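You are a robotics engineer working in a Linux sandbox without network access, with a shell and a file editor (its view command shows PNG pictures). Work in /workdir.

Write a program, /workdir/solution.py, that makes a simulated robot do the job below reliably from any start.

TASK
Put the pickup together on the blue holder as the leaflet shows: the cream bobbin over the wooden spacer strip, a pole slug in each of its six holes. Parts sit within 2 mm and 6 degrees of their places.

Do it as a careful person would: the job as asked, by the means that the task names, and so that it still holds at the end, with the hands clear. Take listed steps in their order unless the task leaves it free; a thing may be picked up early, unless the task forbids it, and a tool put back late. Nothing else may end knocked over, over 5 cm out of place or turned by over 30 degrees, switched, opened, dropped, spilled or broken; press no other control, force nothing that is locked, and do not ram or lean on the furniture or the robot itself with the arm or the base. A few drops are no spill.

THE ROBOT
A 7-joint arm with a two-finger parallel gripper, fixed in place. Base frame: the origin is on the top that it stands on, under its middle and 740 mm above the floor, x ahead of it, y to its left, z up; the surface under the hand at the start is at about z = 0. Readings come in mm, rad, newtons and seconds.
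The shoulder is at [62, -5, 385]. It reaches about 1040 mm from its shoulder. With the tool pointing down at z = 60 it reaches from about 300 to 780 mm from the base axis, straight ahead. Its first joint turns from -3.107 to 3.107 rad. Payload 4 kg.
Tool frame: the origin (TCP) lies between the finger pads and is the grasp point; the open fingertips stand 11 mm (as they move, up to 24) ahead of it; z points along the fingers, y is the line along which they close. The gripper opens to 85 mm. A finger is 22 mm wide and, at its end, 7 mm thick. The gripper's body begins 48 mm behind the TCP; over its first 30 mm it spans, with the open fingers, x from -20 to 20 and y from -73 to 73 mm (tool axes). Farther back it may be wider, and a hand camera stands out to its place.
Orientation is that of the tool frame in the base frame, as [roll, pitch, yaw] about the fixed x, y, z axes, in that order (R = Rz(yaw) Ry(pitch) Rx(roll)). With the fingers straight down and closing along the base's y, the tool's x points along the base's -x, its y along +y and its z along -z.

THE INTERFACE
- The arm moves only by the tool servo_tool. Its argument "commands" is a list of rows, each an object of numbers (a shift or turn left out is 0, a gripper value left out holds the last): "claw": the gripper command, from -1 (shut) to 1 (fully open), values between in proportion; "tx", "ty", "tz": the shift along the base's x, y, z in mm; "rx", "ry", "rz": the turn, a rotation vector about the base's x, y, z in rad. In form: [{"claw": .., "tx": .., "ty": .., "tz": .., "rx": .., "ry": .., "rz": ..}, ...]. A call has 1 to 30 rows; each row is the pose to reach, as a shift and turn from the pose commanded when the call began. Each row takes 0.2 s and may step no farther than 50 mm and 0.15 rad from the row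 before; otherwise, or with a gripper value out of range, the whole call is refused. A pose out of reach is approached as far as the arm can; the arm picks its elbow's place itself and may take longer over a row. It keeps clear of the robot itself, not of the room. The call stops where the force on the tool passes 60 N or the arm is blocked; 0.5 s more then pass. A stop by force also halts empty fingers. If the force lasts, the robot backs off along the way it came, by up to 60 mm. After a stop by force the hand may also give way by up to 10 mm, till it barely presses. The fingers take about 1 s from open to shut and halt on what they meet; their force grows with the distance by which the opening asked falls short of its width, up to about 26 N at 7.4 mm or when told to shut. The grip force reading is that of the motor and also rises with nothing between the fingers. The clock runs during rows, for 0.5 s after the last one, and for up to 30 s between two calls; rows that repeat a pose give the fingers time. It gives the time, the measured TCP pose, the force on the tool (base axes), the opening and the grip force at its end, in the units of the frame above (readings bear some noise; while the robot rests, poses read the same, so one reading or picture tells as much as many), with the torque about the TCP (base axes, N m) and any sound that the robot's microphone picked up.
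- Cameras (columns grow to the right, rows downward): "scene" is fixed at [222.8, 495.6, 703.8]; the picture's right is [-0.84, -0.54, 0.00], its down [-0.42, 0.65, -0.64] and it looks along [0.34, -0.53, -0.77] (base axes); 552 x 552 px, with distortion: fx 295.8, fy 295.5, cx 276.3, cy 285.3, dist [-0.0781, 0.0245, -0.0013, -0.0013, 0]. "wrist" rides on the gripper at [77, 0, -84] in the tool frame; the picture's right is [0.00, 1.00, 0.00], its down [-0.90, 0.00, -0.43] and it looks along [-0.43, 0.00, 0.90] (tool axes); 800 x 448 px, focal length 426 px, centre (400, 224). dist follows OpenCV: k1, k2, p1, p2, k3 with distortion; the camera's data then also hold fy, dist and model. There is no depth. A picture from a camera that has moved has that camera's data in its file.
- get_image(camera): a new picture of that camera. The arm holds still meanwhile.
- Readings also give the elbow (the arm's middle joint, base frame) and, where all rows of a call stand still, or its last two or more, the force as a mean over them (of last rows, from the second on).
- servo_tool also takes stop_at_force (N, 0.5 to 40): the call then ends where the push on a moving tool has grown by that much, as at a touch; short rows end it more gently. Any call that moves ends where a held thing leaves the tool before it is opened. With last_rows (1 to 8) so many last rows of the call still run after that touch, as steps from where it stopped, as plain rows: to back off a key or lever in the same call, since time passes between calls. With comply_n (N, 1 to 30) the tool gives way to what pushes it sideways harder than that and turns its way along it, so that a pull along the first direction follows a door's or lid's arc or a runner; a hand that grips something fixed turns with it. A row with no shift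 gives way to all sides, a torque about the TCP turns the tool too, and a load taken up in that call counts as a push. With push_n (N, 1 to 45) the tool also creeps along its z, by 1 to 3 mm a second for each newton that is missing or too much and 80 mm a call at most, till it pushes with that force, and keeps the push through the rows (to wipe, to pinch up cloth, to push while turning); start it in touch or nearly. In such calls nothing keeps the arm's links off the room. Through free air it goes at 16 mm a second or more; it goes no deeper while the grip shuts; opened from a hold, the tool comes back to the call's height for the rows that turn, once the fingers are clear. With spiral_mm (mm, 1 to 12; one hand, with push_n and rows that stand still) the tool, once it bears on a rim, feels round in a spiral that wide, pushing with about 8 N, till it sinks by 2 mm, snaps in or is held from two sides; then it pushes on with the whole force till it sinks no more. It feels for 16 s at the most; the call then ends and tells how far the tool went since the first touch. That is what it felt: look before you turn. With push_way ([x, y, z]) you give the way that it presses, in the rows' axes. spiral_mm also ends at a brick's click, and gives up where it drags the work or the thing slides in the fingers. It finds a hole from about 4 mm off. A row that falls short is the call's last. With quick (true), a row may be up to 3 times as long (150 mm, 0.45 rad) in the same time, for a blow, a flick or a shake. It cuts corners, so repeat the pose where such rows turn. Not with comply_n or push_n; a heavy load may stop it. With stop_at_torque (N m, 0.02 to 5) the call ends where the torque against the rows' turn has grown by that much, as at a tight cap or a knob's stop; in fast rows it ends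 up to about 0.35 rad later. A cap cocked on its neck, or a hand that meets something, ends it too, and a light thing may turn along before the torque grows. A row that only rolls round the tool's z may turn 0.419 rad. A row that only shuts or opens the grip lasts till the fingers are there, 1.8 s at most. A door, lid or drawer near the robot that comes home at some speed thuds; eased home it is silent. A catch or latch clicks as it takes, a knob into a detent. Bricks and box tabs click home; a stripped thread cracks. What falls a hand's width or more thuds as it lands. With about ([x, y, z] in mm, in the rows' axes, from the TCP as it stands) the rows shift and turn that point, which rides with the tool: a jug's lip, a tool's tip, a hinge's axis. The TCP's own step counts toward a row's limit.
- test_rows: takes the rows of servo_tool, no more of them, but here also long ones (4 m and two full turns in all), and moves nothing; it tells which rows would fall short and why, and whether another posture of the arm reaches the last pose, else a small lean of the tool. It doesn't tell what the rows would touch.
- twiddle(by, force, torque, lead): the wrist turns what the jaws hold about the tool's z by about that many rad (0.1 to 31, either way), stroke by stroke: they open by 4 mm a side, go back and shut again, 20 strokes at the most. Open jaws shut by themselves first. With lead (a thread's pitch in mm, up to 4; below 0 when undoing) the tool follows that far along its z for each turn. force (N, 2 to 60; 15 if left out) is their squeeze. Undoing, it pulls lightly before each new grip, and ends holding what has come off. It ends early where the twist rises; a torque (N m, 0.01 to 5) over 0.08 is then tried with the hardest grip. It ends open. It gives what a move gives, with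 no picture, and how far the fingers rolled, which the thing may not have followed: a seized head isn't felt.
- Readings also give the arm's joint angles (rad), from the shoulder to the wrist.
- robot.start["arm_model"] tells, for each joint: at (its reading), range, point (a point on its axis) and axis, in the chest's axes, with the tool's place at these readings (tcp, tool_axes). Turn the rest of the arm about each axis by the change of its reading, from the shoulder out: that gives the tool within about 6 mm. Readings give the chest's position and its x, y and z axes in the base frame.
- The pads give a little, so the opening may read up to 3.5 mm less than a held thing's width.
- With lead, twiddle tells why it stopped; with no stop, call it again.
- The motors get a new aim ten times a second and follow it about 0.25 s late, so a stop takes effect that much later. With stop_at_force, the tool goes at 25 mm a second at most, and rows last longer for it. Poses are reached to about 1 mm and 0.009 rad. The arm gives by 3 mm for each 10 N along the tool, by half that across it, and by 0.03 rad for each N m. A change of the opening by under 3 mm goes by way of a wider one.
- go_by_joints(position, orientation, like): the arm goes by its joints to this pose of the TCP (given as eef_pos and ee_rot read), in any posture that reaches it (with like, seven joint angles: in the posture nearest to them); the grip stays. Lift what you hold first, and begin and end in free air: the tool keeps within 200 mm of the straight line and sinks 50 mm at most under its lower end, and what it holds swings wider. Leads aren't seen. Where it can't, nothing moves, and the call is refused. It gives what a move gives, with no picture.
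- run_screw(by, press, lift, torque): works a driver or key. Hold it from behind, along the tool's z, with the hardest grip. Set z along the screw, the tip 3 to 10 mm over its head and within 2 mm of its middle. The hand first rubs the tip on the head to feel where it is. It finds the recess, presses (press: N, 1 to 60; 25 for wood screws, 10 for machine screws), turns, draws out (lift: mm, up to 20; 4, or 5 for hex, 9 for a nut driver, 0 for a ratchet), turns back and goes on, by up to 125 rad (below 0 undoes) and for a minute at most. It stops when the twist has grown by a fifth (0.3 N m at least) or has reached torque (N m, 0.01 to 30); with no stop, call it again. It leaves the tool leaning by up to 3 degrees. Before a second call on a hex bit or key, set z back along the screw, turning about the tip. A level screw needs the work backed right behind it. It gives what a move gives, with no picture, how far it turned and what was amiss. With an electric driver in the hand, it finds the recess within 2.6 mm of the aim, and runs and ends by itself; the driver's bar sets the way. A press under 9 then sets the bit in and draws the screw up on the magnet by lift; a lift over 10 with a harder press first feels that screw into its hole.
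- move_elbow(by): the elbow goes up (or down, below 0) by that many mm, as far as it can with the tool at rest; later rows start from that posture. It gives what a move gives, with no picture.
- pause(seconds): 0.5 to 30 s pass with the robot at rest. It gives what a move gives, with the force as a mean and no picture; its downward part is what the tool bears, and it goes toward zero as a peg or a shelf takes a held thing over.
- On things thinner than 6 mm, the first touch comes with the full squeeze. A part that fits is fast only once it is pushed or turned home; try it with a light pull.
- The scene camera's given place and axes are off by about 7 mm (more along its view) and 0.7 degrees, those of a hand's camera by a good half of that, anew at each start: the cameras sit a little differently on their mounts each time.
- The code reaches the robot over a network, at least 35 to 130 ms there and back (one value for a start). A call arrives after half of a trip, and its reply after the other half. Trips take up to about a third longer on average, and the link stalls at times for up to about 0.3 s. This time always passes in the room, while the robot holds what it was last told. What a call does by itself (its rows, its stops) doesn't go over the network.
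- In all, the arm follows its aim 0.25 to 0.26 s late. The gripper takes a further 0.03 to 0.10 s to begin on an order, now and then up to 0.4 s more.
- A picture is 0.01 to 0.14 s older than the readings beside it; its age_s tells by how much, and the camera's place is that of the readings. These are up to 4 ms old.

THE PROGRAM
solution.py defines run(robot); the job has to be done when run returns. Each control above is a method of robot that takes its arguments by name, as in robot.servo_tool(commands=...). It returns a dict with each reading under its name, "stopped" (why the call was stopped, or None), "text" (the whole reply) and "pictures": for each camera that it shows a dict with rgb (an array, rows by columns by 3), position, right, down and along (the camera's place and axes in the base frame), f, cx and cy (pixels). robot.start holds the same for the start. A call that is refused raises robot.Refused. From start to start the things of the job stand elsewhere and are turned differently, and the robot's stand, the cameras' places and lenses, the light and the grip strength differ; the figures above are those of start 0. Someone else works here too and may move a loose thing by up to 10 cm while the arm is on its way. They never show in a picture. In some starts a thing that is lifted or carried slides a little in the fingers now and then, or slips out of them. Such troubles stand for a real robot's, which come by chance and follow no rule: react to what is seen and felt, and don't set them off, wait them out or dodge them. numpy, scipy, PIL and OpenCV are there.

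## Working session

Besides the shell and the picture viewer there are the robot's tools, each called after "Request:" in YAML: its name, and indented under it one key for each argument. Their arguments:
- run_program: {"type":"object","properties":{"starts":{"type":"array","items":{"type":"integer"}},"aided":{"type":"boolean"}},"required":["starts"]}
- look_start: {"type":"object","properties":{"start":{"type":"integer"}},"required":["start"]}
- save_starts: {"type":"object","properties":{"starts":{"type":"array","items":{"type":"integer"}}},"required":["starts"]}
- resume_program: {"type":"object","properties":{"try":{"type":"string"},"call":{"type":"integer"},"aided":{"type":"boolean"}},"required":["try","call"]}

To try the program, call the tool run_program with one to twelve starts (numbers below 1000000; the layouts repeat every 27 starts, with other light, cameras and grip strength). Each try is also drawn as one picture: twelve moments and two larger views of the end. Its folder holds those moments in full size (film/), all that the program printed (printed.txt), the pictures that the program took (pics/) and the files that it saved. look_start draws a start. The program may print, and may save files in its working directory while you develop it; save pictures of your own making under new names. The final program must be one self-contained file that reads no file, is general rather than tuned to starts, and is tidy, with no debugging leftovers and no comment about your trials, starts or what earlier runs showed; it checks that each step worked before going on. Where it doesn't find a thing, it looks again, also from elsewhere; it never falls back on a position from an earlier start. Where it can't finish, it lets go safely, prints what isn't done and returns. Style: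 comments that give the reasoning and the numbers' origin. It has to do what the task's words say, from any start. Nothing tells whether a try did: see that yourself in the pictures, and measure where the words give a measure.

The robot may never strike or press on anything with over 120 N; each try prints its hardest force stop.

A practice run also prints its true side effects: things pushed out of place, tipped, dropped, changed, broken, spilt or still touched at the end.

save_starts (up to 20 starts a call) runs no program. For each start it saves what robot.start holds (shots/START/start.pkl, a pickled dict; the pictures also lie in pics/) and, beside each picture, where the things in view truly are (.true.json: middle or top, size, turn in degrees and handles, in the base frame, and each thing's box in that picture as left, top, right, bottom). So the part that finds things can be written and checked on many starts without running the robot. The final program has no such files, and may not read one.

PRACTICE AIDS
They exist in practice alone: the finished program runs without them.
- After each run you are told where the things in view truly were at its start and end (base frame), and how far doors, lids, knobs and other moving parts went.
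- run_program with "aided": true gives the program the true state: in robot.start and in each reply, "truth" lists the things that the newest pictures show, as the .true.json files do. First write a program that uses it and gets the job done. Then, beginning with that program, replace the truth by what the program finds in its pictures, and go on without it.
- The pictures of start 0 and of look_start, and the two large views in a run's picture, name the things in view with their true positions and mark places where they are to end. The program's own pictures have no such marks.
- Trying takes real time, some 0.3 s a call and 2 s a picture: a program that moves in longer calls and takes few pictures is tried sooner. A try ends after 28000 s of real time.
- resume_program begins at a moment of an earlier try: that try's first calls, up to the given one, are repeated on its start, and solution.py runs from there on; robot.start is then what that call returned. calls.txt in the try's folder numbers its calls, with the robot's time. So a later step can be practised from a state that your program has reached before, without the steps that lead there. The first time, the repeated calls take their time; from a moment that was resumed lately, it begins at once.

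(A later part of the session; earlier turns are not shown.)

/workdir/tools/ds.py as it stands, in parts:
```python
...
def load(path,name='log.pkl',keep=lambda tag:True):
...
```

```bash
cd /workdir && cat src/k_plan.py
```

```text
# ---------------------------------------------------------------------------------------------
# Choosing a grasp that works both where a part lies and where it is to go.
# ---------------------------------------------------------------------------------------------

PAD = 11.0      # half a finger's width
RELEASE = 4.0   # by how much the fingers open to let go
LEANS = np.radians([0, 8, -8, 16, -16, 25, -25, 35, -35, 45, -45, 52, -52, 58, -58])
# One finger's underside, as (x, out from the pad's face, back from the tip), and its weight as a
# share of a full hit. It is 7 mm thick at the end, 14 mm at 18 mm back and 20 mm at 36 mm back.
FINGER = np.array([(x, out, 0, 1 / 14) for x in np.linspace(-PAD, PAD, 7) for out in (0, 3.5, 7)]
                  + [(x, out, back, 1 / 14) for x in (-PAD, PAD) for out in (0, 7)
                     for back in (4, 9, 15, 24)]
                  + [(x, out, back, 1 / 20) for x in np.linspace(-PAD, PAD, 5)
                     for out, back in ((10, 9), (14, 18), (20, 36), (35, 48))])
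# Points 4 mm under the spheres round the hand: a sphere's middle, and the way from there.
BELLY = np.array([np.r_[sphere[:3], (sphere[3] + 4) * slanted(k * np.pi / 3, 0.9 * (k < 6))]
                  for sphere in BODY[:8] for k in range(7)])


class Goal:
    """A pose to put a part in, from at most so high (mm), and what it costs to choose it."""

    def __init__(self, T, drop, cost=0.0, seat=False):
        self.pose, self.drop, self.cost, self.seat = T, drop, cost, seat


class Plan:
    """tool: where to grasp; held: the part in the tool's frame; lift: over the goal, to let go."""

    def __init__(self, tool, held, width, opening, goal, lift, cost):
        self.tool, self.held, self.width, self.opening = tool, held, width, opening
        self.goal, self.lift, self.cost = goal, lift, cost


def closings(part):
    """Lines to close the fingers along: (the part's pose, the line, its angle to the faces)."""
    T = part.pose
    if part.kind is not SLUG:
        stances = [(T, axis) for axis in range(3)]
    elif abs(T[2, 2]) > 0.7:
        stances = [(T @ pose(turn=rot_z(k * np.pi / 12)), 1) for k in range(12)]
    else:
        across = unit(np.cross(UP, T[:3, 2]))
        T = pose(T[:3, 3], np.c_[np.cross(across, T[:3, 2]), across, T[:3, 2]])
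        stances = [(T, 1), (T, 2)]
    # Near the end of the arm's reach, the tool has to lean away from the robot.
    outward = unit((part.middle - SHOULDER) * [1, 1, 0])
    far = not reachable(pose(part.middle + 25 * UP, POINT_DOWN), 25)
    for stance, axis in stances:
        normal = stance[:3, axis]
        level, slope = unit(normal * [1, 1, 0]), np.arcsin(min(abs(normal[2]), 1))
        lines = [normal] * bool(0.035 < slope < 0.8) + [level] * bool(slope < 0.9)
        if far and slope < 0.9 and abs(level @ outward) > 0.4 and len(stances) < 4:
            lines += [unit(level + rise * np.sign(level @ outward) * UP) for rise in (0.13, 0.22)]
        for line in lines:
            yield stance, line, np.arccos(min(abs(line @ normal), 1))


def bites(points, shifts, least):
    """Ways to set the pads on a part's points, which are given in the tool's axes.

    Rows of: the TCP's place, the width, the depth, and a cost. The hold is the better the more
    points touch well inside both pads, and the farther the part could slide before it drops.
    """
    rows = []
    for shift in shifts:
        beside = points[np.abs(points[:, 0] - shift) < PAD + 1]
        # The fingers can't span the baseplate's feet, but may stop over them.
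        floor = beside[np.abs(beside[:, 1]) > OPEN / 2 - 3, 2].min(initial=np.inf) - 1.2
        x, y, z = beside[beside[:, 2] < floor].T
        if len(x) < 4:
            continue
        sides = (y > y.max() - 0.3, y < y.min() + 0.3)
        depths = np.r_[least:7:0.5, 7:12]
        tips = max(z[side].min() for side in sides) + depths
        inside = np.minimum(tips[:, None] - z, PAD - np.abs(x - shift)).clip(0, 4)
        firms = np.min([inside[:, side].sum(1) for side in sides], 0).clip(0, 80)
        width, middle = np.ptp(y), (y.max() + y.min()) / 2
        rows += [(shift, middle, tip - tip_ahead(width), width, depth,
                  2 / np.sqrt(firm) + 4 / (depth + 2) + 0.3 * (width > 45) + (shift / 25) ** 2)
                 for tip, depth, firm in zip(tips, depths, firms) if firm > 2 and tip < floor]
    return rows


def grasps(part):
    """Arrays over all grasps: tool poses, the part's poses, widths, skews and basic costs."""
    # The pads lose a flat side that they overlap by 2 mm, and hold it at 3 mm.
    shifts, slants, least, standing = np.arange(-24, 25, 4), LEANS, 3, False
    if part.kind is SLUG:
        standing = abs(part.pose[2, 2]) > 0.7
        shifts = np.array([-8.5, -6, 0, 6, 8.5]) if standing else np.arange(-14, 15)
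        slants, least = (LEANS[:7], 3) if standing else (LEANS, 1.5)
    found = []
    for stance, line, skew in closings(part):
        points = apply(stance, part.kind.shape.skin) - part.middle
        down = unit(line[2] * line - UP)
        for slant in slants:
            ahead = rot(line * slant) @ down
            R = np.c_[np.cross(line, ahead), line, ahead]
            for *place, width, depth, cost in bites(points @ R, shifts, least):
                # Pads that meet a standing slug only at its top can knock it over.
                cost += (1.2 * np.arccos(min(-ahead[2], 1)) + 2 * skew
                         + 0.4 * max(6 - depth, 0) * standing)
                for turn in (1, -1):
                    # A slug is best seen, and its hole too, on the camera's side of the pads.
                    hidden = 0.04 * abs(turn * place[0] + 6) * standing
                    found.append((pose(part.middle + R @ place, R * [turn, turn, 1]), stance,
                                  width, skew, cost + hidden))
    if not found:
        raise Setback("it offers the fingers no hold")
    return [np.array(column) for column in zip(*found)]


def hand_points(tools, widths, openings):
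    """For each tool pose, the points of the fingers and of the underside of the hand's body."""
    tips = np.maximum(tip_ahead(widths), tip_ahead(openings))
    x, out, back = FINGER[:, :3].T
    # The pads' faces sweep in to the part.
    half = np.where(out > 0, openings[:, None], widths[:, None] + 1) / 2
    x, y, z = np.broadcast_arrays(x, half + out, tips[:, None] - back)
    local = np.hstack([np.dstack([x, y, z]), np.dstack([x, -y, z]),
                       np.tile(BELLY[:, :3], (len(tools), 1, 1))])
    points = local @ tools[:, :3, :3].transpose(0, 2, 1) + tools[:, None, :3, 3]
    points[:, -len(BELLY):] += BELLY[:, 3:]
    return points


class Planner:
    """Weighs grasps of one part against the bench as it is now."""

    WEIGHTS = np.r_[FINGER[:, 3], FINGER[:, 3], np.full(len(BELLY), 0.5)]

    def __init__(self, bench, terrain, part, parts, failed):
        self.bench, self.terrain, self.part, self.failed = bench, terrain, part, failed
        fixed, loose = terrain.ground, terrain.clutter.copy()
        for known in parts:
            loose[terrain.outline(apply(known.pose, known.kind.shape.skin), 2.5)] = 0
        for other in parts:
            if other is not part and not other.seated:
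                terrain.stamp(loose, *other.solid)
        self.fixed, self.loose = (cv2.dilate(h, np.ones((3, 3))) for h in (fixed, loose))
        self.near = cv2.dilate(np.maximum(fixed, loose), np.ones((9, 9)))

    def depth(self, heights, points):
        return self.terrain.read(heights, points) - points[..., 2]

    def crowding(self, points):
        """The cost of setting the fingers on loose things, or within 4 mm of anything."""
        hit = (self.depth(self.loose, points) + 0.3).clip(0, 5) @ self.WEIGHTS
        return 1.5 * hit + 0.25 * self.depth(self.near, points).clip(0, 4) @ self.WEIGHTS

    def picks(self):
        """The grasps that get down to the part, the best first."""
        tools, stances, widths, skews, costs = grasps(self.part)
        for failed in self.failed:
            apart = np.linalg.norm(tools[:, :3, 3] - failed[:3, 3], axis=1)
            across = np.linalg.norm(np.cross(tools[:, :3, 1], failed[:3, 1]), axis=1)
            costs = costs + 1.5 * np.exp(-(apart / 8) ** 2 - (across / 0.3) ** 2)
        openings = np.minimum(widths[:, None] + [9, 6, 3.5], OPEN)
        totals = costs[:, None] + [0, 0.15, 0.6]
        for some in np.array_split(np.arange(len(tools)), len(tools) // 1000 + 1):
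            for k in range(3):
                points = hand_points(tools[some], widths[some], openings[some, k])
                gap = -self.depth(self.fixed, points).max(1)
                totals[some, k] += (self.crowding(points) + 0.5 * (1.4 - gap).clip(0)
                                    + 99 * (gap < 0.4))
        costs, openings = totals.min(1), np.choose(totals.argmin(1), openings.T)
        order = np.argsort(costs)[:(costs < 25).sum()]
        return [column[order] for column in (tools, stances, widths, openings, skews, costs)]

    def workable(self, T, width):
        above = shifted(T, 45 * UP)
        return (abs(spin_of(T)) < 2.8 and reachable(T, 6) and reachable(above, 3)
                and min(self.bench.room(P, width) for P in (T, above)) > 4)

    def plan(self, goals):
        """The cheapest way to get the part to one of the goals, or None."""
        picks, best = self.picks(), None
        # A part held by its corners turns in the fingers; the baseplate's thin edges don't.
        askew = 0.15 if self.part.kind is BASEPLATE else 0.06
        # The magnet falls the last 3 mm into a slot with 1 mm of play: the pads have to centre it.
        widest = 20 if self.part.kind is MAGNET else OPEN
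        for first in range(0, len(picks[0]), 300):
            tools, stances, widths, openings, skews, costs = (c[first:first + 300] for c in picks)
            able = np.array([self.workable(T, width) for T, width in zip(tools, openings)])
            helds = np.linalg.inv(tools) @ stances
            for goal in goals:
                bound = best.cost if best else np.inf
                ends = goal.pose @ np.linalg.inv(helds)
                live = np.flatnonzero(able & (costs + goal.cost < bound) & (ends[:, 2, 2] < -0.5)
                                      & ((skews < askew) & (widths < widest) | (not goal.seat)))
                if not len(live):
                    continue
                points = hand_points(ends[live], widths[live], widths[live] + RELEASE)
                lifts = (self.depth(self.fixed, points).max(1) + 0.6).clip(0)
                points[..., 2] += lifts[:, None]
                totals = (costs[live] + goal.cost + 0.06 * lifts + 99 * (lifts > goal.drop)
                          + (2.5 if goal.seat else 1) * np.arccos(-ends[live, 2, 2].clip(-1, 1))
                          + 1.5 * (self.depth(self.loose, points).clip(0, 5) @ self.WEIGHTS))
                for k in np.argsort(totals)[:40]:
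                    n = live[k]
                    total = totals[k] + sum(0.03 * spin_of(T) ** 2 for T in (tools[n], ends[n]))
                    if total < min(bound, 40) and self.workable(ends[n], widths[n]):
                        best = Plan(tools[n], helds[n], widths[n], openings[n], goal, lifts[k],
                                    total)
                        bound = total
            if best and best.cost < costs[-1]:
                break
        return best

    def way_out(self):
        """The level shift that takes the part clear of its neighbours, or into easier reach.

        It doesn't go back where the last one came from, nor near the bench's edge.
        """
        skin = apply(self.part.pose, self.part.kind.shape.skin)
        heights = np.maximum(self.fixed, self.loose)
        wide = cv2.blur(cv2.dilate(heights, np.ones((15, 15))), (15, 15))
        shifts = [rot_z(k * np.pi / 8) @ [18, 0, 0] for k in range(16)]
        return min(shifts, key=lambda shift: (
            self.depth(wide, skin + shift).clip(0, 6).mean()
            + sum(3 * (self.depth(heights, skin + share * shift) - 1).clip(0, 4).mean()
                  for share in (0.3, 0.6, 1))
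            + 0.05 * max(np.hypot(*(self.part.middle + shift - SHOULDER)[:2]) - 680, 0)
            + max(-unit(shift) @ self.part.drawn / 18, 0)
            + 9 * (apply(inv(self.terrain.holder), skin + shift)[:, 1].min() < FRONT_EDGE + 20)))

    def press(self, shift):
        """The tool's pose with the shut fingertips on the part's top, to go on by a shift."""
        skin = apply(self.part.pose, self.part.kind.shape.skin)
        top = skin[skin[:, 2] > skin[:, 2].max() - 0.8].mean(0)
        if self.part.tilt < 0.15:
            top[:2] = self.part.middle[:2]
        spots = [(x, y, tip_ahead(0)) for x in (0, 4, -4, 8, -8) for y in (0, 2.5, -2.5, 5, -5)]
        far = not reachable(pose(top + 25 * UP, POINT_DOWN), 25)
        tilt = 0.2 * far * np.cross(unit((top - SHOULDER) * [1, 1, 0]), UP)[:2]
        turns = [tool_turn(k * np.pi / 12, tilt) for k in range(24)]
        tools = np.array([pose(top - R @ spot, R) for spot in spots for R in turns])
        points = hand_points(tools, *np.zeros((2, len(tools))))
        costs = np.linalg.norm((tools[:, :3, 3] - top)[:, :2], axis=1) / 10
        for moved in (points, points + shift / 2, points + shift):
            costs += self.crowding(moved) + 3 * (self.depth(self.fixed, moved).max(1) + 1).clip(0)
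        return next((tools[k] for k in np.argsort(costs)
                     if costs[k] < 20 and self.workable(tools[k], 0)), None)

    def clear_spots(self, length, count):
        """Poses on the board round which so long a part and the fingers have room."""
        holder, spots = self.terrain.holder, []
        x, y = np.mgrid[-length / 2 - 12:length / 2 + 13:2, -34:35:2]
        patch = np.c_[x.ravel(), y.ravel(), 0 * x.ravel()]
        heights = np.maximum(self.fixed, self.loose)
        for x in range(-170, 171, 15):
            for y in range(-55, 66, 15):
                for yaw in np.arange(4) * np.pi / 4:
                    T = holder @ pose([x, y, 0], rot_z(yaw))
                    over = self.depth(heights, apply(T, patch))
                    # The part itself must lie on the board; the fingers may be beyond its edge.
                    if np.abs(over[(np.abs(patch[:, :2]) < [length / 2 + 8, 22]).all(1)]).max() < 2:
                        spots.append((100 * np.mean(over > 2) + np.hypot(x, y - 20) / 100, T))
        chosen = []
        for _, T in sorted(spots, key=lambda spot: spot[0]):
            if len(chosen) < count and all(np.linalg.norm(offset(T, other) / [60, 60, 1, 1, 1, 0.7])
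                                           > 1 for other in chosen):
                chosen.append(T)
        return chosen

    def rims(self):
        """Goals to stand a slug up: clear places just inside the board's back and right edges.

        A lying slug is taken at one corner of the leaning pads. Once it is upright, their other
        corner hangs lower than its foot, and needs the step down to the bench.
        """
        holder, heights = self.terrain.holder, np.maximum(self.fixed, self.loose)
        x, y = np.mgrid[-30:31:2, -30:31:2].reshape(2, -1)
        nearness = np.clip(1 - np.hypot(x, y) / 30, 0, 1) ** 2
        spots = [holder @ pose([*place, 0]) for place in
                 [(x, 84.5) for x in range(-90, 191, 10)] + [(204.5, y) for y in range(20, 71, 10)]]
        chosen = []
        for T in sorted(spots, key=lambda T: abs(offset(holder, T)[0] - 60) / 200 + nearness @ (
                self.depth(heights, apply(T, np.c_[x, y, 0 * x])) > 1)):
            if len(chosen) < 5 and all(np.linalg.norm(offset(T, other)) > 35 for other in chosen):
                chosen.append(T)
        return [Goal(T @ pose(turn=rot_z(k * np.pi / 2)) @ turn, 0.3, 3)
                for T in chosen for k in range(4) for turn in SLUG.turns]

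    def stand_up(self):
        """A plan for a lying slug: to a rim, or to lie where it can be stood up from."""
        rims, goals = self.rims(), []
        plan = self.plan(rims)
        # With nothing in the way, standing it up costs about 7.5.
        if plan and plan.cost < 10.5:
            return plan
        laid = pose(SLUG_RADIUS * UP, rot_y(np.pi / 2)) @ pose(-SLUG.middle)
        for T in self.clear_spots(SLUG_LENGTH, 8):
            later = copy(self)
            later.part = Part(SLUG, T @ laid, 1)
            next_plan = later.plan(rims)
            if next_plan:
                goals += [Goal(T @ laid @ pose(turn=rot_z(half)) @ turn, 0.8, next_plan.cost + 2)
                          for half in (0, np.pi) for turn in SLUG.turns]
        return self.plan(rims + goals)

    def stopovers(self):
        """Where to put the part down to take it anew, if it can't go straight to its seat."""
        kind = self.part.kind
        spots = self.clear_spots(kind.size.max(), 6)
        # A part that can't be righted at once falls flat when it is let go aslant, or comes to
        # lie on its side if it was upside down.
        goals = []
        for roll, pitch, cost in ((0, 0, 3), (0.35, 0, 4.5), (0.75, 0, 6.5), (1.57, 0, 8),
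                                  (0, 1.0, 9)):
            if roll + pitch > max(self.part.tilt - 0.4, 0):
                continue
            for sign in (1, -1) if roll + pitch else (1,):
                R = rot_x(sign * roll) @ rot_y(sign * pitch)
                rest = pose(-(kind.shape.skin @ R[2]).min() * UP, R)
                goals += [Goal(T @ pose(turn=rot_z(half)) @ rest @ turn,
                               0.3 if kind is SLUG else 6, cost)
                          for T in spots for half in (0, np.pi) for turn in kind.turns[::2]]
        return goals
```

```bash
cd /workdir && cat src/l_job.py
```

```text
# ---------------------------------------------------------------------------------------------
# The job.
# ---------------------------------------------------------------------------------------------

# Where to aim beside a seat, try by try, along the tool's x and y. A part goes in from 0.7 mm
# off; the fingers centre it in y, so that x is the less sure.
PECKS = ((0, 0), (0, 0), (0.7, 0), (-0.7, 0), (0, 0.7), (0, -0.7), (1.4, 0), (-1.4, 0))


class Job:
    def __init__(self, robot):
        self.scene = robot.start["pictures"]["scene"]
        self.bench = Bench(robot)
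        self.hand = self.bench.hand
        self.terrain = None
        self.parts = []
        self.ghosts = []       # what looked like a part from afar, but not from close by
        self.failed = []       # tool poses from which a part couldn't be taken
        self.carried = None    # the part in the fingers
        self.held = None       # its pose in the tool's frame
        self.lost = None       # where a part has gone missing
        self.searches = 0      # of the whole bench, in vain

    # ----- looking -----

    def explore(self):
        bench = self.bench
        bench.holder = find_holder(bench, self.scene)
        bench.tall += [(BACK, bench.holder), (ANY_EASEL, bench.holder)]
        views = measure_holder(bench) + survey(bench)
        calibrate_on_holder(bench, views, (3, 2, 1.5, 1.5))
        self.terrain = Terrain(bench.holder, views)
        bench.tall[-1] = self.terrain.easel() or bench.tall[-1]
        for kind in (BASEPLATE, BLACK, WHITE, SPACER, MAGNET, SLUG):
            self.take_stock(kind, views)

    def take_stock(self, kind, views):
        """Lists the missing parts of a kind that the views seem to show, and gives them."""
        missing = (6 if kind is SLUG else 1) - sum(part.kind is kind for part in self.parts)
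        known = self.parts + [ghost for ghost in self.ghosts if ghost.kind is kind]
        if missing <= 0:
            return []
        found = (find_slugs(self.terrain, views, known)[:missing] if kind is SLUG
                 else list(filter(None, [find_part(self.terrain, kind, views, known)])))
        self.parts += found
        return found

    def around(self, part):
        return self.terrain.around(part.pose, [p for p in self.parts if p is not part])

    def open_hand(self, width=OPEN):
        """Sets the empty fingers to a width, high enough for their tips to touch nothing."""
        hand = self.hand
        if abs(hand.width - width) > 1.5:
            tips = self.bench.fingertips(hand.pose, width)[:, 2].min()
            rise = CRUISE - min(tips, self.bench.lowest(hand.pose))
            if rise > 3:
                self.bench.travel(shifted(hand.pose, rise * UP), 0)
            hand.grip(width)

    def close_views(self, part):
        """Pictures of a part from above, and aslant from both of its long sides."""
        self.open_hand()
        along = yaw_and_tilt(self.hand.pose)[0]
        if part.kind is not SLUG:
            along = heading(part.pose) + np.pi * (np.cos(heading(part.pose) - along) < 0)
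        views = [self.bench.look_at(part.middle, 175, slanted(along + direction, slant))
                 for direction, slant in ((1.1, 0.5), (0, 0.1), (-1.1, 0.5))]
        return [view for view in views if view]

    def track(self, base, views, others=()):
        """Measures the part that the next one goes on: the pickup has play on its pins."""
        seated = [part for part in self.parts if part.seated]
        others = [*others, *(part.solid for part in seated if part is not base)]
        shape, spread = base.kind.shape, [0.7, 0.7, 0.02, 2e-4, 2e-4, 0.01]
        score, now = best_fit(shape, [base.pose], views, (6, 4, 3, 2, 1.5, 1.5), others, spread)[0]
        if score < 0.5:
            starts = [now] + [base.pose @ pose([x, y, 0]) for x in (-1, 0, 1) for y in (-1, 0, 1)]
            score, now = best_fit(shape, starts, views, (3, 2, 1.5, 1.5), others, spread)[0]
        print(f"  base {score:.2f}", f6(offset(base.pose, now)))  # DEV
        if score < 0.2:
            raise Setback(f"the {base.kind.name} isn't seen where it was")
        before = base.pose
        for part in {base, *seated, *(p for p in self.parts if p.kind is SLUG and p.placed)}:
            part.pose = nudge(now, offset(before, part.pose))
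        self.terrain.build_ground(self.parts)

    def locate(self, part, base):
        """Measures a part from close by. If it isn't there, it is struck off the list."""
        views = self.close_views(part)
        if np.linalg.norm((part.middle - base.middle)[:2]) < 40:
            self.track(base, views, [part.solid])
        refit = refit_slug if part.kind is SLUG else refit_part
        found = refit(self.terrain, part, views, self.around(part))
        print(f"  refit {part.kind.name} {part.score:.2f}>{found.score:.2f} moved",  # DEV
              offset(part.pose, found.pose)[:3].round(1), f"lean {np.degrees(lean(found.pose)):.1f}", dev_true(self, found))  # DEV
        if len(views) < 2 or found.score < part.kind.least * (1 - 0.1 * self.searches):
            self.parts.remove(part)
            return False
        part.pose, part.score = found.pose, found.score
        self.terrain.carve(views, part.middle, 75)
        return True

    def search(self, kind, base, views):
        """Looks for missing parts in new pictures; gives the first that close ones bear out."""
        self.terrain.carve(views, base.middle, 700)
        for _ in range(3):
            found = self.take_stock(kind, views)
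            print("  search", len(views), [(p.middle.round(), round(p.score, 2)) for p in found])  # DEV
            if not found:
                break
            if self.locate(found[0], base):
                return found[0]
            self.ghosts.append(found[0])
            self.parts = [part for part in self.parts if part not in found]
        return None

    def fetch(self, kind, base, last):
        """A loose part of the kind, newly measured: the one last handled, if it is there."""
        bench = self.bench
        while True:
            if self.lost is not None:
                place, self.lost = self.lost * [1, 1, 0], None
                self.open_hand()
                part = self.search(kind, base, look_round(bench, place, 70))
                if part:
                    return part
            loose = [part for part in self.parts if part.kind is kind and not part.seated]
            if not loose:
                break
            part = max(loose, key=lambda p: (p is last) + p.score - 0.3 * p.lies - 0.4 * p.troubles)
            if self.locate(part, base):
                return part
            self.lost = part.middle
        self.open_hand()
        for wide in (False, True):
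            part = self.search(kind, base, survey(bench, wide, self.searches))
            if part:
                return part
        self.ghosts.clear()
        self.searches += 1
        raise Setback("it wasn't found")

    # ----- handling -----

    def steer(self, T, rounds):
        """Brings the tool over T, as the camera's data tell its place; tells of a touch.

        Each call ends with its own scatter of 0.25 mm, so that the misses are averaged rather
        than chased. The arm ignores very short moves; each correction goes with a step down.
        """
        hand = self.hand
        for count in range(1, rounds + 1):
            if count > 1:
                hand.look()
            if hand.feel([*(T[:2, 3] - hand.pose[:2, 3]) / count, -1], 2):
                return True
        return False

    def sighted(self, part, plan, reaches):
        """Corrects the plan by a picture from between the fingers; tells how well it matches."""
        view = self.hand.look()
        upright = np.abs(part.pose[2, :3]) > 0.7
        spread = np.r_[np.where(upright, 0.05, 0.7), np.where(upright, 0.003, 0.001)]
        score, T = best_fit(part.kind.shape, [part.pose], [view], reaches, self.around(part),
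                            spread)[0]
        shift = (apply(T, part.kind.middle) - part.middle) * [1, 1, 0] * (score > 0.3)
        part.pose, plan.tool = shifted(part.pose, shift), shifted(plan.tool, shift)
        print(f"  sighted {score:.2f}", (shift @ plan.tool[:3, :3]).round(2), "tool off", offset(plan.tool, view.tool)[:3].round(2))  # DEV
        return score

    def pick(self, part, plan):
        hand = self.hand
        self.open_hand(plan.opening)
        # The way down lies between the pads, and starts with the tips over the part.
        line = plan.tool[:3, 1]
        out = unit(UP - line[2] * line)
        top = apply(part.pose, part.kind.shape.skin)[:, 2].max()
        clear = (top + 7 - self.bench.fingertips(plan.tool, plan.opening)[:, 2].min()) / out[2]
        self.failed.append(plan.tool)
        self.bench.travel(shifted(plan.tool, clear * out))
        if self.sighted(part, plan, (3, 2, 1.5, 1.5)) < 0.4 * part.kind.least:
            raise Setback("it isn't under the fingers")
        # To get under the middle of a lying slug, the pads go down till they touch the ground.
        # So they do by a thin part that leans, whose edges' heights are less sure.
        deeper = 2 * (part.lies or part.kind.size[2] < 5 and part.tilt > 0.03)
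        if not self.steer(shifted(plan.tool, (clear - 1) * out), 2):
            hand.feel((plan.tool[2, 3] - deeper - hand.pose[2, 3]) / out[2] * out, 2)
        self.sighted(part, plan, (2, 1.5))
        if (hand.pose[:3, 3] - plan.tool[:3, 3]) @ out > 1.5:
            hand.go(shifted(hand.pose, clear * out), 15)
            raise Setback("the fingers met something beside it")
        # The fingers bring the part to their middle.
        self.carried, self.held = part, inv(hand.pose) @ plan.tool @ plan.held
        self.held[1, 3] = plan.held[1, 3]
        hand.grip(0)
        print(f"  shut {hand.width:.1f}", hand.reply["wrist_force"])  # DEV
        self.terrain.clear(part)
        hand.go(shifted(hand.pose, (clear + 5) * out), 10)
        print(f"  grip {hand.width:.1f} for {plan.width:.1f}")  # DEV
        if not self.holding(plan):
            self.carried = part if hand.width > 0.6 else None
            raise Setback("the fingers didn't get it")
        self.failed.pop()
        part.troubles, part.placed = 0, False

    def holding(self, plan):
        """The pads give, so that the opening may read up to 3.5 mm less than the part's width."""
        return max(plan.width - 4.5, 0.6) < self.hand.width < plan.width + 3

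    def in_hand(self, view):
        """Measures where the part is between the fingers. It may have slid down in them."""
        shape, T = self.carried.kind.shape, view.tool @ self.held
        if self.carried.kind is SLUG:
            # It mirrors its surroundings too much for more; a slide along it does no harm.
            found = fit(shape, T, [view], (2, 1.5), spread=[0.15, 0.15, 0.05, 0.005, 0.005, 0.002])
            score = better = match(shape, found, [view])  # DEV
            slid = found  # DEV
        else:
            spread = [0.7, 0.7, 0.2, 0.005, 0.005, 0.03]
            score, found = best_fit(shape, [T], [view], (4, 3, 2, 1.5, 1.5), (), spread)[0]
            spread[2:5] = 0.7, 0.03, 0.03
            starts = [shifted(T, -down * UP) for down in (0, 1.5, 3, 4.5, 6, 8)]
            better, slid = best_fit(shape, starts, [view], (4, 3, 2, 1.5, 1.5), (), spread)[0]
            if better > score + 0.1:
                found = slid
        print(f"  in hand {score:.2f}", f6(offset(T, found)), f"| {better:.2f}", f6(offset(T, slid)), dev_true(self, Part(self.carried.kind, found, 0), view.tool))  # DEV
        self.held = inv(view.tool) @ found

    def aim(self, plan, base):
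        """The tool's pose for the goal, from one picture of the part and of what it goes on."""
        if not self.holding(plan):
            raise Setback("it slipped out of the fingers")
        view = self.hand.look()
        self.in_hand(view)
        if plan.goal.seat:
            before = base.pose
            self.track(base, [view], [(self.carried.kind.shape, view.tool @ self.held)])
            plan.goal.pose = nudge(base.pose, offset(before, plan.goal.pose))
        return plan.goal.pose @ inv(self.held)

    def carry(self, T):
        """Takes the tool to T, with the part that it holds as high as the fingers would go."""
        hand = self.hand
        hanging = apply(hand.pose @ self.held, self.carried.kind.shape.skin)[:, 2].min()
        self.bench.travel(T, CRUISE + max(self.bench.lowest(hand.pose) - hanging, 0))

    def put(self, plan, base):
        """Carries the part to the plan's goal and lets go of it there."""
        hand, goal, kind = self.hand, plan.goal, self.carried.kind
        entry = kind.entry if goal.seat else plan.lift
        self.carry(shifted(goal.pose @ inv(self.held), (entry + 13) * UP))
        T = self.aim(plan, base)
        for peck in PECKS:
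            hand.go(shifted(T, (entry + 6) * UP), 10)
            T = self.aim(plan, base) @ pose([*peck, 0])
            # Down till the part meets its seat, or the fingers its neighbours.
            if not (goal.seat and self.steer(T, 3)):
                hand.feel((T[2, 3] + plan.lift - 1.8 - hand.pose[2, 3]) * UP)
            hand.look()
            high = hand.pose[2, 3] - T[2, 3]
            print("  put", peck, (hand.pose[:3, 3] - T[:3, 3]).round(2), hand.stopped is not None, f"lift {plan.lift:.1f}", hand.reply["wrist_force"])  # DEV
            if high < kind.drop + 0.3 or not goal.seat:
                self.carried.pose = (goal.pose if goal.seat else
                                     shifted(hand.pose @ self.held, -high * UP))
                self.carried.placed = goal.seat
                if goal.seat and kind is SLUG:
                    self.centre()
                return self.let_go()
            # A touch higher up than anything stands shows that the part has slid down.
            if high > entry + 1:
                self.held = inv(hand.pose) @ shifted(hand.pose @ self.held, (entry - high) * UP)
                T = shifted(T, (high - entry) * UP)
            hand.feel(3 * UP, 3, 20)
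        raise Setback("it didn't go in")

    def centre(self):
        """Draws the pickup to the middle of its play, by the slug that is held in its hole.

        The holes in baseplate, bobbin and round the slug add up to 1.5 mm of play each way, and
        every slug that goes in pushes the pickup a little farther off.
        """
        holder = self.bench.holder
        x, y, _ = apply(inv(holder) @ self.hand.pose @ self.held, SLUG.middle)
        astray = np.array([min(x - HOLE_XS, key=abs), y - PIN_Y])
        print("  centre", astray.round(2))  # DEV
        if np.linalg.norm(astray) > 0.5:
            self.hand.feel(holder[:3, :2] @ -astray)
            print("  centred", (apply(inv(holder) @ self.hand.pose @ self.held, SLUG.middle)[:2] - [x, y] + astray).round(2), self.hand.stopped is not None)  # DEV

    def let_go(self):
        hand, line = self.hand, self.hand.pose[:3, 1]
        hand.grip(hand.width + RELEASE)
        self.carried = None
        hand.go(shifted(hand.pose, 25 * unit(UP - line[2] * line)), 8)

    def drag(self, planner, shift, flush=-np.inf):
        """Presses lightly on a part's top with the shut fingers, and draws it along.

        If they get down to the flush height, the part is left where it is; tells whether so.
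        """
        hand, part, T = self.hand, planner.part, planner.press(shift)
        print("  drag", shift.round(1), T is not None)  # DEV
        if T is None:
            raise Setback("the fingers have no room at it")
        self.open_hand(0)
        self.bench.travel(shifted(T, 7 * UP))
        touched = hand.feel(-20 * UP)
        height = self.bench.fingertips(hand.look().tool)[:, 2].min()
        print(f"  felt {height - flush:.2f} over ground {height - self.terrain.read(self.terrain.ground, part.middle):.1f}")  # DEV
        if not touched or height < self.terrain.read(self.terrain.ground, part.middle) + 1:
            self.parts.remove(part)
            self.lost = part.middle
            raise Setback("the fingers feel nothing there")
        if height > flush:
            hand.rub(shift)
            part.pose, part.drawn = shifted(part.pose, 0.8 * shift), shift
        hand.go(shifted(hand.pose, 25 * UP), 10)
        return height <= flush

    def recover(self, plan):
        """After a setback: puts back what is still in the fingers, and gets them clear."""
        hand, part = self.hand, self.carried
        if part and hand.width > 0.6:
            with suppress(Setback):
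                self.carry(shifted(plan.tool, 12 * UP))
        if part and hand.width > 0.6:
            hand.feel((BOARD_TOP - hand.pose[2, 3]) * UP, 2, 4)
            part.pose = hand.pose @ self.held
            self.failed.append(plan.tool)
        elif part:
            self.parts.remove(part)
            self.lost = hand.pose[:3, 3]
        if part:
            self.let_go()
        self.rise()

    def rise(self):
        """Takes the hand straight up to the height at which it touches nothing."""
        hand = self.hand
        for _ in range(2):
            lack = CRUISE - self.bench.lowest(hand.pose)
            if lack > 3:
                hand.go(shifted(hand.pose, lack * UP), 20)

    # ----- the steps -----

    def fit_in(self, kind, base, seat):
        """Gets a part of a kind into a seat, which is given in the frame of the part under it."""
        part, plan, coaxed, misfits, self.searches = None, None, 0, 0, 0
        unsure = False
        # A part takes two rounds if all goes well, and about five more for each fall.
        for _ in range(30):
            try:
                print(f"== {kind.name} call {self.hand.robot.calls} t {self.hand.reply['clock']:.0f}")  # DEV
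                part = unsure and self.in_seat(kind, base, seat) or self.fetch(kind, base, part)
                goal, unsure = base.pose @ seat, False
                miss = self.miss(part, goal)
                planner = Planner(self.bench, self.terrain, part, self.parts, self.failed)
                sits = self.sits(part, miss)
                if not sits and coaxed < 3 and self.all_but_in(part, miss):
                    coaxed += 1
                    if not self.coax(planner, goal, miss):
                        continue
                elif not sits:
                    part.troubles += 1
                    plan = self.plan_for(planner, goal, misfits)
                    if plan:
                        self.pick(part, plan)
                        misfits += plan.goal.seat
                        self.put(plan, base)
                        coaxed = 0
                    continue
                # It rests on level faces, which tells its height better than the pictures do.
                part.pose, part.seated = goal @ pose([*miss[:2], 0], rot_z(miss[5])), True
                part.home = base.home @ seat
                self.terrain.build_ground(self.parts)
                return part
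            except Setback as setback:
                print(f"{kind.name}: {setback}")
                self.recover(plan)
                unsure = kind is SLUG or part not in self.parts
                if part in self.parts and part.troubles > 2 and part.score < kind.least + 0.1:
                    self.parts.remove(part)
                    self.ghosts.append(part)
                if self.searches == 3:
                    break
        raise Setback(f"the {kind.name} couldn't be put in")

    def in_seat(self, kind, base, seat):
        """The part that is in a seat, or None. One that slipped may have fallen in by itself."""
        part = Part(kind, base.pose @ seat, 0)
        part.placed = True
        self.parts.append(part)
        if not self.locate(part, base):
            return None
        self.parts = [other for other in self.parts
                      if other is part or np.linalg.norm(other.middle - part.middle) > 3
                      or other.kind is not kind]
        self.lost = None
        return part

    def plan_for(self, planner, goal, misfits):
        """How to take a part to its seat or a stopover. If it is hemmed in, it is drawn clear."""
        part, kind = planner.part, planner.part.kind
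        # A lying slug is stood up first, since its place in the pads' corners is unsure. Any part
        # that leans is laid flat first, once it has failed to go in.
        spins = np.arange(4 if kind is SLUG else 1) * np.pi / 2
        doubt = 4.0 * misfits * (part.tilt > 0.1)
        seats = [Goal(goal @ pose(turn=rot_z(spin)) @ turn, kind.drop, doubt, True)
                 for turn in kind.turns for spin in spins]
        plan = planner.stand_up() if part.lies else planner.plan(seats + planner.stopovers())
        if plan is None:
            # Drawn along on the pickup, it would take the other parts with it.
            if self.terrain.on_pickup(part.middle):
                raise Setback("the fingers have no room at it")
            self.drag(planner, planner.way_out())
        if plan: print(f"  plan cost {plan.cost:.2f} goal {plan.goal.cost} w {plan.width:.1f} open {plan.opening:.1f} tip", apply(inv(plan.held), [0, 0, tip_ahead(plan.width)]).round(1), f"lift {plan.lift:.1f} lean {np.degrees(np.arccos(min(1, -plan.tool[2, 2]))):.0f}")  # DEV
        return plan

    def miss(self, part, goal):
        """The step from a seat to the part, whichever way round it lies."""
        T = min((part.pose @ turn for turn in part.kind.turns),
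                key=lambda T: lean(T) if part.kind is SLUG else np.linalg.norm(offset(goal, T)[3:]))
        if part.kind is SLUG:
            T = pose(T[:3, 3], swing(UP, T[:3, 2]) @ goal[:3, :3])
        if np.linalg.norm(offset(goal, T)[:3]) < 30: print("  miss", f6(offset(goal, T)))  # DEV
        return offset(goal, T)

    def sits(self, part, miss):
        """Whether the pictures show a part in its seat, within the task's 2 mm and 6 degrees.

        The dark magnet's height reads up to 2.5 mm too high, so that it has to be felt. The
        spacer's roll reads up to 0.09 rad where there is none.
        """
        roll = 0.17 if part.kind is SPACER else 0.07
        return (part.kind is not MAGNET and np.hypot(*miss[:2]) < 1.8 and -2.5 < miss[2] < 1.5
                and (np.abs(miss[3:]) < [roll, 0.03, 0.07]).all())

    def all_but_in(self, part, miss):
        """Whether a push could seat a part. The magnet can slide along its slot."""
        along = 25 if part.kind is MAGNET else 4
        return np.hypot(miss[0] / along, miss[1] / 4) < 1 and miss[2] < 10 and abs(miss[5]) < 0.15

    def coax(self, planner, goal, miss):
        """Draws a part toward its seat, away from the end or side that is up.

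        Tells whether it was the magnet, and already flush with the keeper bar and the spacer.
        """
        astray = miss[:2] + [-20 * miss[4], 3 * miss[3]]
        # Whatever the pictures say, it can't be lower than its seat.
        planner.part.pose = shifted(planner.part.pose, max(-miss[2], 0) * UP)
        flush = -np.inf
        if planner.part.kind is MAGNET and np.hypot(*miss[:2]) < 2.5:
            flush = goal[2, 3] + MAGNET.size[2] + 0.8
        # The pads give by about 1 mm before the part follows.
        return self.drag(planner, goal[:3, :2] @ -(astray + unit(astray)), flush)

    def build(self):
        """The leaflet's steps in their order."""
        self.explore()
        print([(p.kind.name, round(float(p.score), 2)) for p in self.parts])  # DEV
        holder = Part(HOLDER_KIND, self.bench.holder, 1)
        plate = self.fit_in(BASEPLATE, holder, pose([0, 0, HOLDER_TOP]))
        spacer = self.fit_in(SPACER, plate, pose([0, PIN_Y, PLATE_TOP]))
        slot = (offset(plate.pose, spacer.pose)[1] - PIN_Y - 0.1) / 2
        self.fit_in(MAGNET, plate, pose([0, slot, PLATE_TOP]))
        self.fit_in(BLACK, plate, pose([0, -PIN_Y, PLATE_TOP + 4]))
        cream = self.fit_in(WHITE, plate, pose([0, PIN_Y, PLATE_TOP + 4]))
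        slugs = {}
        for _ in range(2):
            todo = [x for x in HOLE_XS if x not in slugs or not slugs[x].seated]
            for x in todo:
                slugs[x] = self.fit_in(SLUG, cream, pose([x, 0, 0]))
            if todo:
                self.inspect(cream)

    def inspect(self, cream):
        """A last look at the whole, in case a later step has undone an earlier one."""
        views = self.close_views(cream)
        self.track(cream, views)
        for part in self.parts:
            if not part.seated or part.kind in (SPACER, MAGNET):   # these two are covered now
                continue
            others = [other.solid for other in self.parts if other.seated and other is not part]
            if part.kind is SLUG:
                part.seated = filled(views, part.pose)
            else:
                score, T = best_fit(part.kind.shape, [part.pose, part.home], views, (4, 3, 2, 1.5),
                                    others)[0]
                part.seated = score > 0.3 and self.sits(part, offset(part.home, T))
                print(f"  last {part.kind.name} {score:.2f}", f6(offset(part.pose, T)), f6(offset(self.bench.holder, T)))  # DEV

    def left_to_do(self):
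        """The names of the parts that aren't known to be in their seats."""
        names = [kind.name for kind in (BASEPLATE, SPACER, MAGNET, BLACK, WHITE, *[SLUG] * 6)]
        for part in self.parts:
            if part.seated:
                names.remove(part.kind.name)
        return names

    def leave(self):
        """Sets down what the fingers may still hold, and takes the open hand clear."""
        if self.carried:
            self.hand.feel((BOARD_TOP - self.hand.pose[2, 3]) * UP, 2, 4)
            self.let_go()
        self.rise()
        self.open_hand()


def run(robot):
    job = Job(robot)
    try:
        job.build()
    except Exception as trouble:   # whatever it is, the hand has to let go and get clear
        print(f"Stopped: {trouble}.")
    with suppress(Setback):
        job.leave()
    names = job.left_to_do()
    print("Not in place: " + ", ".join(names) + "." if names else "The pickup is put together.")
```

```bash
cd /workdir && ls shots/200 shots/200/pics && cat > tools/light.py <<'E'
import sys,pickle,glob,numpy as np,cv2,os
rows=[]
for d in sorted(glob.glob('shots/*'),key=lambda s:int(s.split('/')[1])):
    n=int(d.split('/')[1])
    s=pickle.load(open(d+'/start.pkl','rb'))
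    im=s['pictures']['wrist']['rgb'].astype(np.float32)/255
    px=im[:300].reshape(-1,3)
    warm=px[(px[:,2]<0.9*px[:,1])&(px[:,0]>px[:,1]*0.98)&(px[:,0]>0.15)]
    if len(warm)<500: warm=px
    m=np.median(warm,0)
    g=cv2.cvtColor(im,cv2.COLOR_RGB2GRAY)
    noise=np.median(np.abs(g-cv2.medianBlur((g*255).astype(np.uint8),3)/255.))
    lap=cv2.Laplacian(cv2.GaussianBlur(g,(0,0),0.7),cv2.CV_32F)
    rows.append((n,n%27,*m,(warm[:,0]>0.97).mean(),np.log(m[0]/m[1]),np.log(m[1]/m[2]),np.percentile(np.abs(lap),99.5),np.std(g-cv2.GaussianBlur(g,(0,0),1))))
for r in sorted(rows,key=lambda r:r[3]):
    print("%6d L%2d rgb %.2f %.2f %.2f clip %.2f rg %.2f gb %.2f sharp %.3f hf %.4f"%r)
E
python3 tools/light.py; for r in 036_start1014 035_start1003 036_start1017; do ls runs/$r | head; done
```

```text
shots/200:
pics
start.pkl

shots/200/pics:
000_scene.json
000_scene.png
000_scene.true.json
000_wrist.json
000_wrist.png
000_wrist.true.json
    16 L16 rgb 0.53 0.41 0.27 clip 0.00 rg 0.25 gb 0.43 sharp 0.200 hf 0.0221
    20 L20 rgb 0.50 0.43 0.30 clip 0.00 rg 0.14 gb 0.36 sharp 0.130 hf 0.0152
     8 L 8 rgb 0.54 0.45 0.31 clip 0.00 rg 0.18 gb 0.39 sharp 0.226 hf 0.0294
     5 L 5 rgb 0.60 0.47 0.30 clip 0.00 rg 0.24 gb 0.46 sharp 0.132 hf 0.0136
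   208 L19 rgb 0.57 0.49 0.37 clip 0.00 rg 0.14 gb 0.28 sharp 0.132 hf 0.0144
   211 L22 rgb 0.61 0.49 0.38 clip 0.00 rg 0.21 gb 0.27 sharp 0.272 hf 0.0342
   201 L12 rgb 0.55 0.50 0.36 clip 0.01 rg 0.10 gb 0.31 sharp 0.119 hf 0.0117
   200 L11 rgb 0.53 0.50 0.41 clip 0.00 rg 0.06 gb 0.20 sharp 0.129 hf 0.0126
   203 L14 rgb 0.62 0.51 0.33 clip 0.00 rg 0.20 gb 0.42 sharp 0.213 hf 0.0245
   204 L15 rgb 0.59 0.51 0.36 clip 0.00 rg 0.16 gb 0.33 sharp 0.069 hf 0.0067
   212 L23 rgb 0.64 0.51 0.34 clip 0.00 rg 0.23 gb 0.41 sharp 0.204 hf 0.0225
     7 L 7 rgb 0.66 0.52 0.33 clip 0.00 rg 0.25 gb 0.45 sharp 0.113 hf 0.0114
    25 L25 rgb 0.65 0.52 0.37 clip 0.01 rg 0.22 gb 0.35 sharp 0.282 hf 0.0363
    22 L22 rgb 0.68 0.53 0.37 clip 0.03 rg 0.26 gb 0.35 sharp 0.302 hf 0.0376
   210 L21 rgb 0.60 0.53 0.38 clip 0.00 rg 0.13 gb 0.31 sharp 0.185 hf 0.0203
   209 L20 rgb 0.64 0.54 0.39 clip 0.03 rg 0.16 gb 0.33 sharp 0.173 hf 0.0191
     2 L 2 rgb 0.68 0.55 0.35 clip 0.00 rg 0.22 gb 0.43 sharp 0.199 hf 0.0215
    26 L26 rgb 0.64 0.55 0.38 clip 0.00 rg 0.17 gb 0.36 sharp 0.155 hf 0.0156
   202 L13 rgb 0.66 0.55 0.38 clip 0.01 rg 0.20 gb 0.37 sharp 0.268 hf 0.0327
   213 L24 rgb 0.68 0.55 0.36 clip 0.11 rg 0.22 gb 0.42 sharp 0.166 hf 0.0160
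    15 L15 rgb 0.61 0.55 0.44 clip 0.00 rg 0.09 gb 0.22 sharp 0.178 hf 0.0195
     3 L 3 rgb 0.68 0.56 0.37 clip 0.03 rg 0.20 gb 0.41 sharp 0.192 hf 0.0209
    13 L13 rgb 0.66 0.56 0.40 clip 0.00 rg 0.17 gb 0.33 sharp 0.209 hf 0.0247
     6 L 6 rgb 0.61 0.56 0.44 clip 0.00 rg 0.08 gb 0.25 sharp 0.098 hf 0.0095
    12 L12 rgb 0.68 0.56 0.39 clip 0.01 rg 0.20 gb 0.36 sharp 0.255 hf 0.0312
    21 L21 rgb 0.67 0.56 0.42 clip 0.02 rg 0.18 gb 0.30 sharp 0.217 hf 0.0228
     9 L 9 rgb 0.69 0.56 0.38 clip 0.02 rg 0.20 gb 0.40 sharp 0.328 hf 0.0422
   207 L18 rgb 0.66 0.56 0.43 clip 0.00 rg 0.15 gb 0.27 sharp 0.204 hf 0.0212
    17 L17 rgb 0.64 0.57 0.45 clip 0.00 rg 0.11 gb 0.23 sharp 0.194 hf 0.0211
    18 L18 rgb 0.70 0.57 0.40 clip 0.01 rg 0.21 gb 0.34 sharp 0.222 hf 0.0239
   219 L 3 rgb 0.66 0.57 0.44 clip 0.01 rg 0.15 gb 0.27 sharp 0.223 hf 0.0266
    19 L19 rgb 0.71 0.58 0.38 clip 0.17 rg 0.21 gb 0.42 sharp 0.317 hf 0.0407
   205 L16 rgb 0.73 0.59 0.40 clip 0.08 rg 0.22 gb 0.38 sharp 0.144 hf 0.0147
   215 L26 rgb 0.74 0.59 0.42 clip 0.02 rg 0.22 gb 0.34 sharp 0.122 hf 0.0123
     1 L 1 rgb 0.78 0.61 0.42 clip 0.19 rg 0.24 gb 0.39 sharp 0.240 hf 0.0275
   206 L17 rgb 0.78 0.62 0.39 clip 0.14 rg 0.23 gb 0.45 sharp 0.270 hf 0.0323
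    10 L10 rgb 0.77 0.62 0.42 clip 0.11 rg 0.22 gb 0.40 sharp 0.150 hf 0.0160
   217 L 1 rgb 0.72 0.62 0.47 clip 0.00 rg 0.15 gb 0.28 sharp 0.242 hf 0.0273
   218 L 2 rgb 0.69 0.63 0.46 clip 0.00 rg 0.09 gb 0.31 sharp 0.208 hf 0.0238
    14 L14 rgb 0.71 0.64 0.49 clip 0.01 rg 0.10 gb 0.26 sharp 0.287 hf 0.0346
   214 L25 rgb 0.76 0.64 0.41 clip 0.09 rg 0.17 gb 0.44 sharp 0.246 hf 0.0273
   216 L 0 rgb 0.80 0.64 0.44 clip 0.27 rg 0.22 gb 0.38 sharp 0.223 hf 0.0236
    23 L23 rgb 0.76 0.65 0.46 clip 0.14 rg 0.15 gb 0.34 sharp 0.256 hf 0.0299
     0 L 0 rgb 0.81 0.65 0.45 clip 0.21 rg 0.21 gb 0.37 sharp 0.199 hf 0.0207
    11 L11 rgb 0.85 0.66 0.42 clip 0.34 rg 0.26 gb 0.45 sharp 0.122 hf 0.0119
     4 L 4 rgb 0.75 0.67 0.48 clip 0.12 rg 0.12 gb 0.33 sharp 0.169 hf 0.0156
    24 L24 rgb 0.78 0.67 0.53 clip 0.04 rg 0.14 gb 0.24 sharp 0.106 hf 0.0100
cal.pkl
calls.txt
film
film.png
pics
printed.txt
solution.py
two.pkl
cal.pkl
calls.txt
film
film.png
pics
printed.txt
solution.py
two.pkl
cal.pkl
calls.txt
film
film.png
pics
printed.txt
solution.py
```

```bash
cd /workdir && cat > tools/light2.py <<'E'
import sys,glob,numpy as np,cv2,os
rows=[]
for d in sorted(glob.glob('runs/03[2-9]_*')+glob.glob('runs/04*')):
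    fs=sorted(glob.glob(d+'/pics/*wrist.png'))
    if len(fs)<26: continue
    out=[]
    for sel in (fs[:1],fs[10:26:2]):
        px=np.vstack([(cv2.imread(f)[:300,:,::-1].astype(np.float32)/255).reshape(-1,3)[::7] for f in sel])
        warm=px[(px[:,2]<0.9*px[:,1])&(px[:,0]>px[:,1]*0.98)&(px[:,0]>0.15)]
        m=np.median(warm,0); out+=[*m,(warm[:,0]>0.97).mean()]
    rows.append((d[5:],*out,os.path.basename(fs[0])))
for r in sorted(rows,key=lambda r:r[6]):
    print("%s first %.2f %.2f %.2f clip %.2f | survey %.2f %.2f %.2f clip %.2f %s"%r)
E
timeout 300 python3 tools/light2.py
```

```text
035_start1002 first 0.45 0.37 0.24 clip 0.00 | survey 0.50 0.43 0.29 clip 0.00 000_wrist.png
034_start129 first 0.49 0.44 0.31 clip 0.00 | survey 0.56 0.46 0.30 clip 0.00 000_wrist.png
033_start117 first 0.52 0.43 0.34 clip 0.00 | survey 0.58 0.48 0.35 clip 0.00 000_wrist.png
034_start132 first 0.62 0.52 0.35 clip 0.00 | survey 0.60 0.48 0.29 clip 0.00 000_wrist.png
036_start1015 first 0.62 0.50 0.33 clip 0.00 | survey 0.61 0.48 0.31 clip 0.00 000_wrist.png
034_start133 first 0.66 0.54 0.35 clip 0.01 | survey 0.60 0.49 0.32 clip 0.00 000_wrist.png
035_start1008 first 0.66 0.53 0.36 clip 0.00 | survey 0.62 0.49 0.31 clip 0.01 000_wrist.png
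033_start119 first 0.55 0.47 0.36 clip 0.00 | survey 0.62 0.49 0.35 clip 0.00 000_wrist.png
032_start115 first 0.59 0.51 0.36 clip 0.01 | survey 0.67 0.51 0.32 clip 0.01 000_wrist.png
033_start121 first 0.60 0.54 0.40 clip 0.00 | survey 0.63 0.51 0.35 clip 0.00 000_wrist.png
033_start124 first 0.51 0.43 0.29 clip 0.00 | survey 0.60 0.51 0.36 clip 0.00 000_wrist.png
033_start122 first 0.61 0.55 0.44 clip 0.01 | survey 0.64 0.52 0.36 clip 0.00 000_wrist.png
034_start134 first 0.65 0.57 0.40 clip 0.01 | survey 0.65 0.52 0.32 clip 0.00 000_wrist.png
035_start1006 first 0.66 0.51 0.33 clip 0.01 | survey 0.65 0.52 0.35 clip 0.01 000_wrist.png
035_start1007 first 0.67 0.55 0.40 clip 0.01 | survey 0.65 0.52 0.36 clip 0.00 000_wrist.png
033_start120 first 0.62 0.53 0.35 clip 0.00 | survey 0.65 0.52 0.34 clip 0.00 000_wrist.png
036_start1009 first 0.61 0.48 0.31 clip 0.00 | survey 0.67 0.53 0.36 clip 0.00 000_wrist.png
034_start130 first 0.68 0.55 0.38 clip 0.05 | survey 0.65 0.54 0.38 clip 0.01 000_wrist.png
035_start1001 first 0.63 0.55 0.37 clip 0.00 | survey 0.62 0.54 0.38 clip 0.00 000_wrist.png
035_start1004 first 0.60 0.51 0.36 clip 0.00 | survey 0.64 0.54 0.36 clip 0.00 000_wrist.png
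032_start111 first 0.65 0.54 0.38 clip 0.00 | survey 0.67 0.55 0.38 clip 0.01 000_wrist.png
036_start1012 first 0.64 0.51 0.34 clip 0.01 | survey 0.68 0.55 0.37 clip 0.01 000_wrist.png
036_start1010 first 0.67 0.53 0.35 clip 0.00 | survey 0.70 0.56 0.39 clip 0.00 000_wrist.png
032_start114 first 0.70 0.58 0.39 clip 0.00 | survey 0.67 0.56 0.39 clip 0.00 000_wrist.png
032_start109 first 0.66 0.48 0.31 clip 0.02 | survey 0.75 0.56 0.37 clip 0.03 000_wrist.png
032_start112 first 0.63 0.57 0.43 clip 0.00 | survey 0.67 0.56 0.40 clip 0.00 000_wrist.png
032_start113 first 0.66 0.53 0.36 clip 0.00 | survey 0.70 0.56 0.37 clip 0.01 000_wrist.png
035_start1005 first 0.52 0.43 0.28 clip 0.00 | survey 0.66 0.56 0.38 clip 0.01 000_wrist.png
036_start1016 first 0.61 0.55 0.41 clip 0.00 | survey 0.68 0.56 0.39 clip 0.01 000_wrist.png
032_start116 first 0.69 0.55 0.35 clip 0.00 | survey 0.72 0.57 0.37 clip 0.06 000_wrist.png
035_start1000 first 0.64 0.52 0.36 clip 0.01 | survey 0.70 0.57 0.40 clip 0.02 000_wrist.png
036_start1011 first 0.71 0.56 0.36 clip 0.03 | survey 0.72 0.57 0.38 clip 0.02 000_wrist.png
034_start126 first 0.67 0.56 0.39 clip 0.00 | survey 0.68 0.58 0.39 clip 0.00 000_wrist.png
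033_start123 first 0.73 0.58 0.38 clip 0.05 | survey 0.72 0.58 0.40 clip 0.00 000_wrist.png
034_start127 first 0.65 0.51 0.33 clip 0.01 | survey 0.74 0.58 0.39 clip 0.08 000_wrist.png
033_start118 first 0.82 0.70 0.47 clip 0.13 | survey 0.71 0.60 0.43 clip 0.03 000_wrist.png
032_start108 first 0.65 0.59 0.45 clip 0.04 | survey 0.75 0.61 0.42 clip 0.05 000_wrist.png
033_start125 first 0.71 0.58 0.38 clip 0.00 | survey 0.73 0.61 0.41 clip 0.02 000_wrist.png
034_start131 first 0.67 0.55 0.40 clip 0.00 | survey 0.76 0.63 0.43 clip 0.05 000_wrist.png
034_start128 first 0.66 0.60 0.44 clip 0.00 | survey 0.69 0.63 0.47 clip 0.00 000_wrist.png
035_start1003 first 0.60 0.54 0.45 clip 0.13 | survey 0.81 0.66 0.48 clip 0.17 000_wrist.png
036_start1013 first 0.82 0.68 0.46 clip 0.00 | survey 0.80 0.67 0.46 clip 0.03 000_wrist.png
032_start110 first 0.68 0.61 0.47 clip 0.19 | survey 0.88 0.71 0.48 clip 0.34 000_wrist.png
036_start1014 first 0.91 0.73 0.49 clip 0.34 | survey 0.92 0.75 0.49 clip 0.39 000_wrist.png
036_start1017 first 0.70 0.59 0.44 clip 0.01 | survey 0.86 0.75 0.56 clip 0.26 000_wrist.png
```

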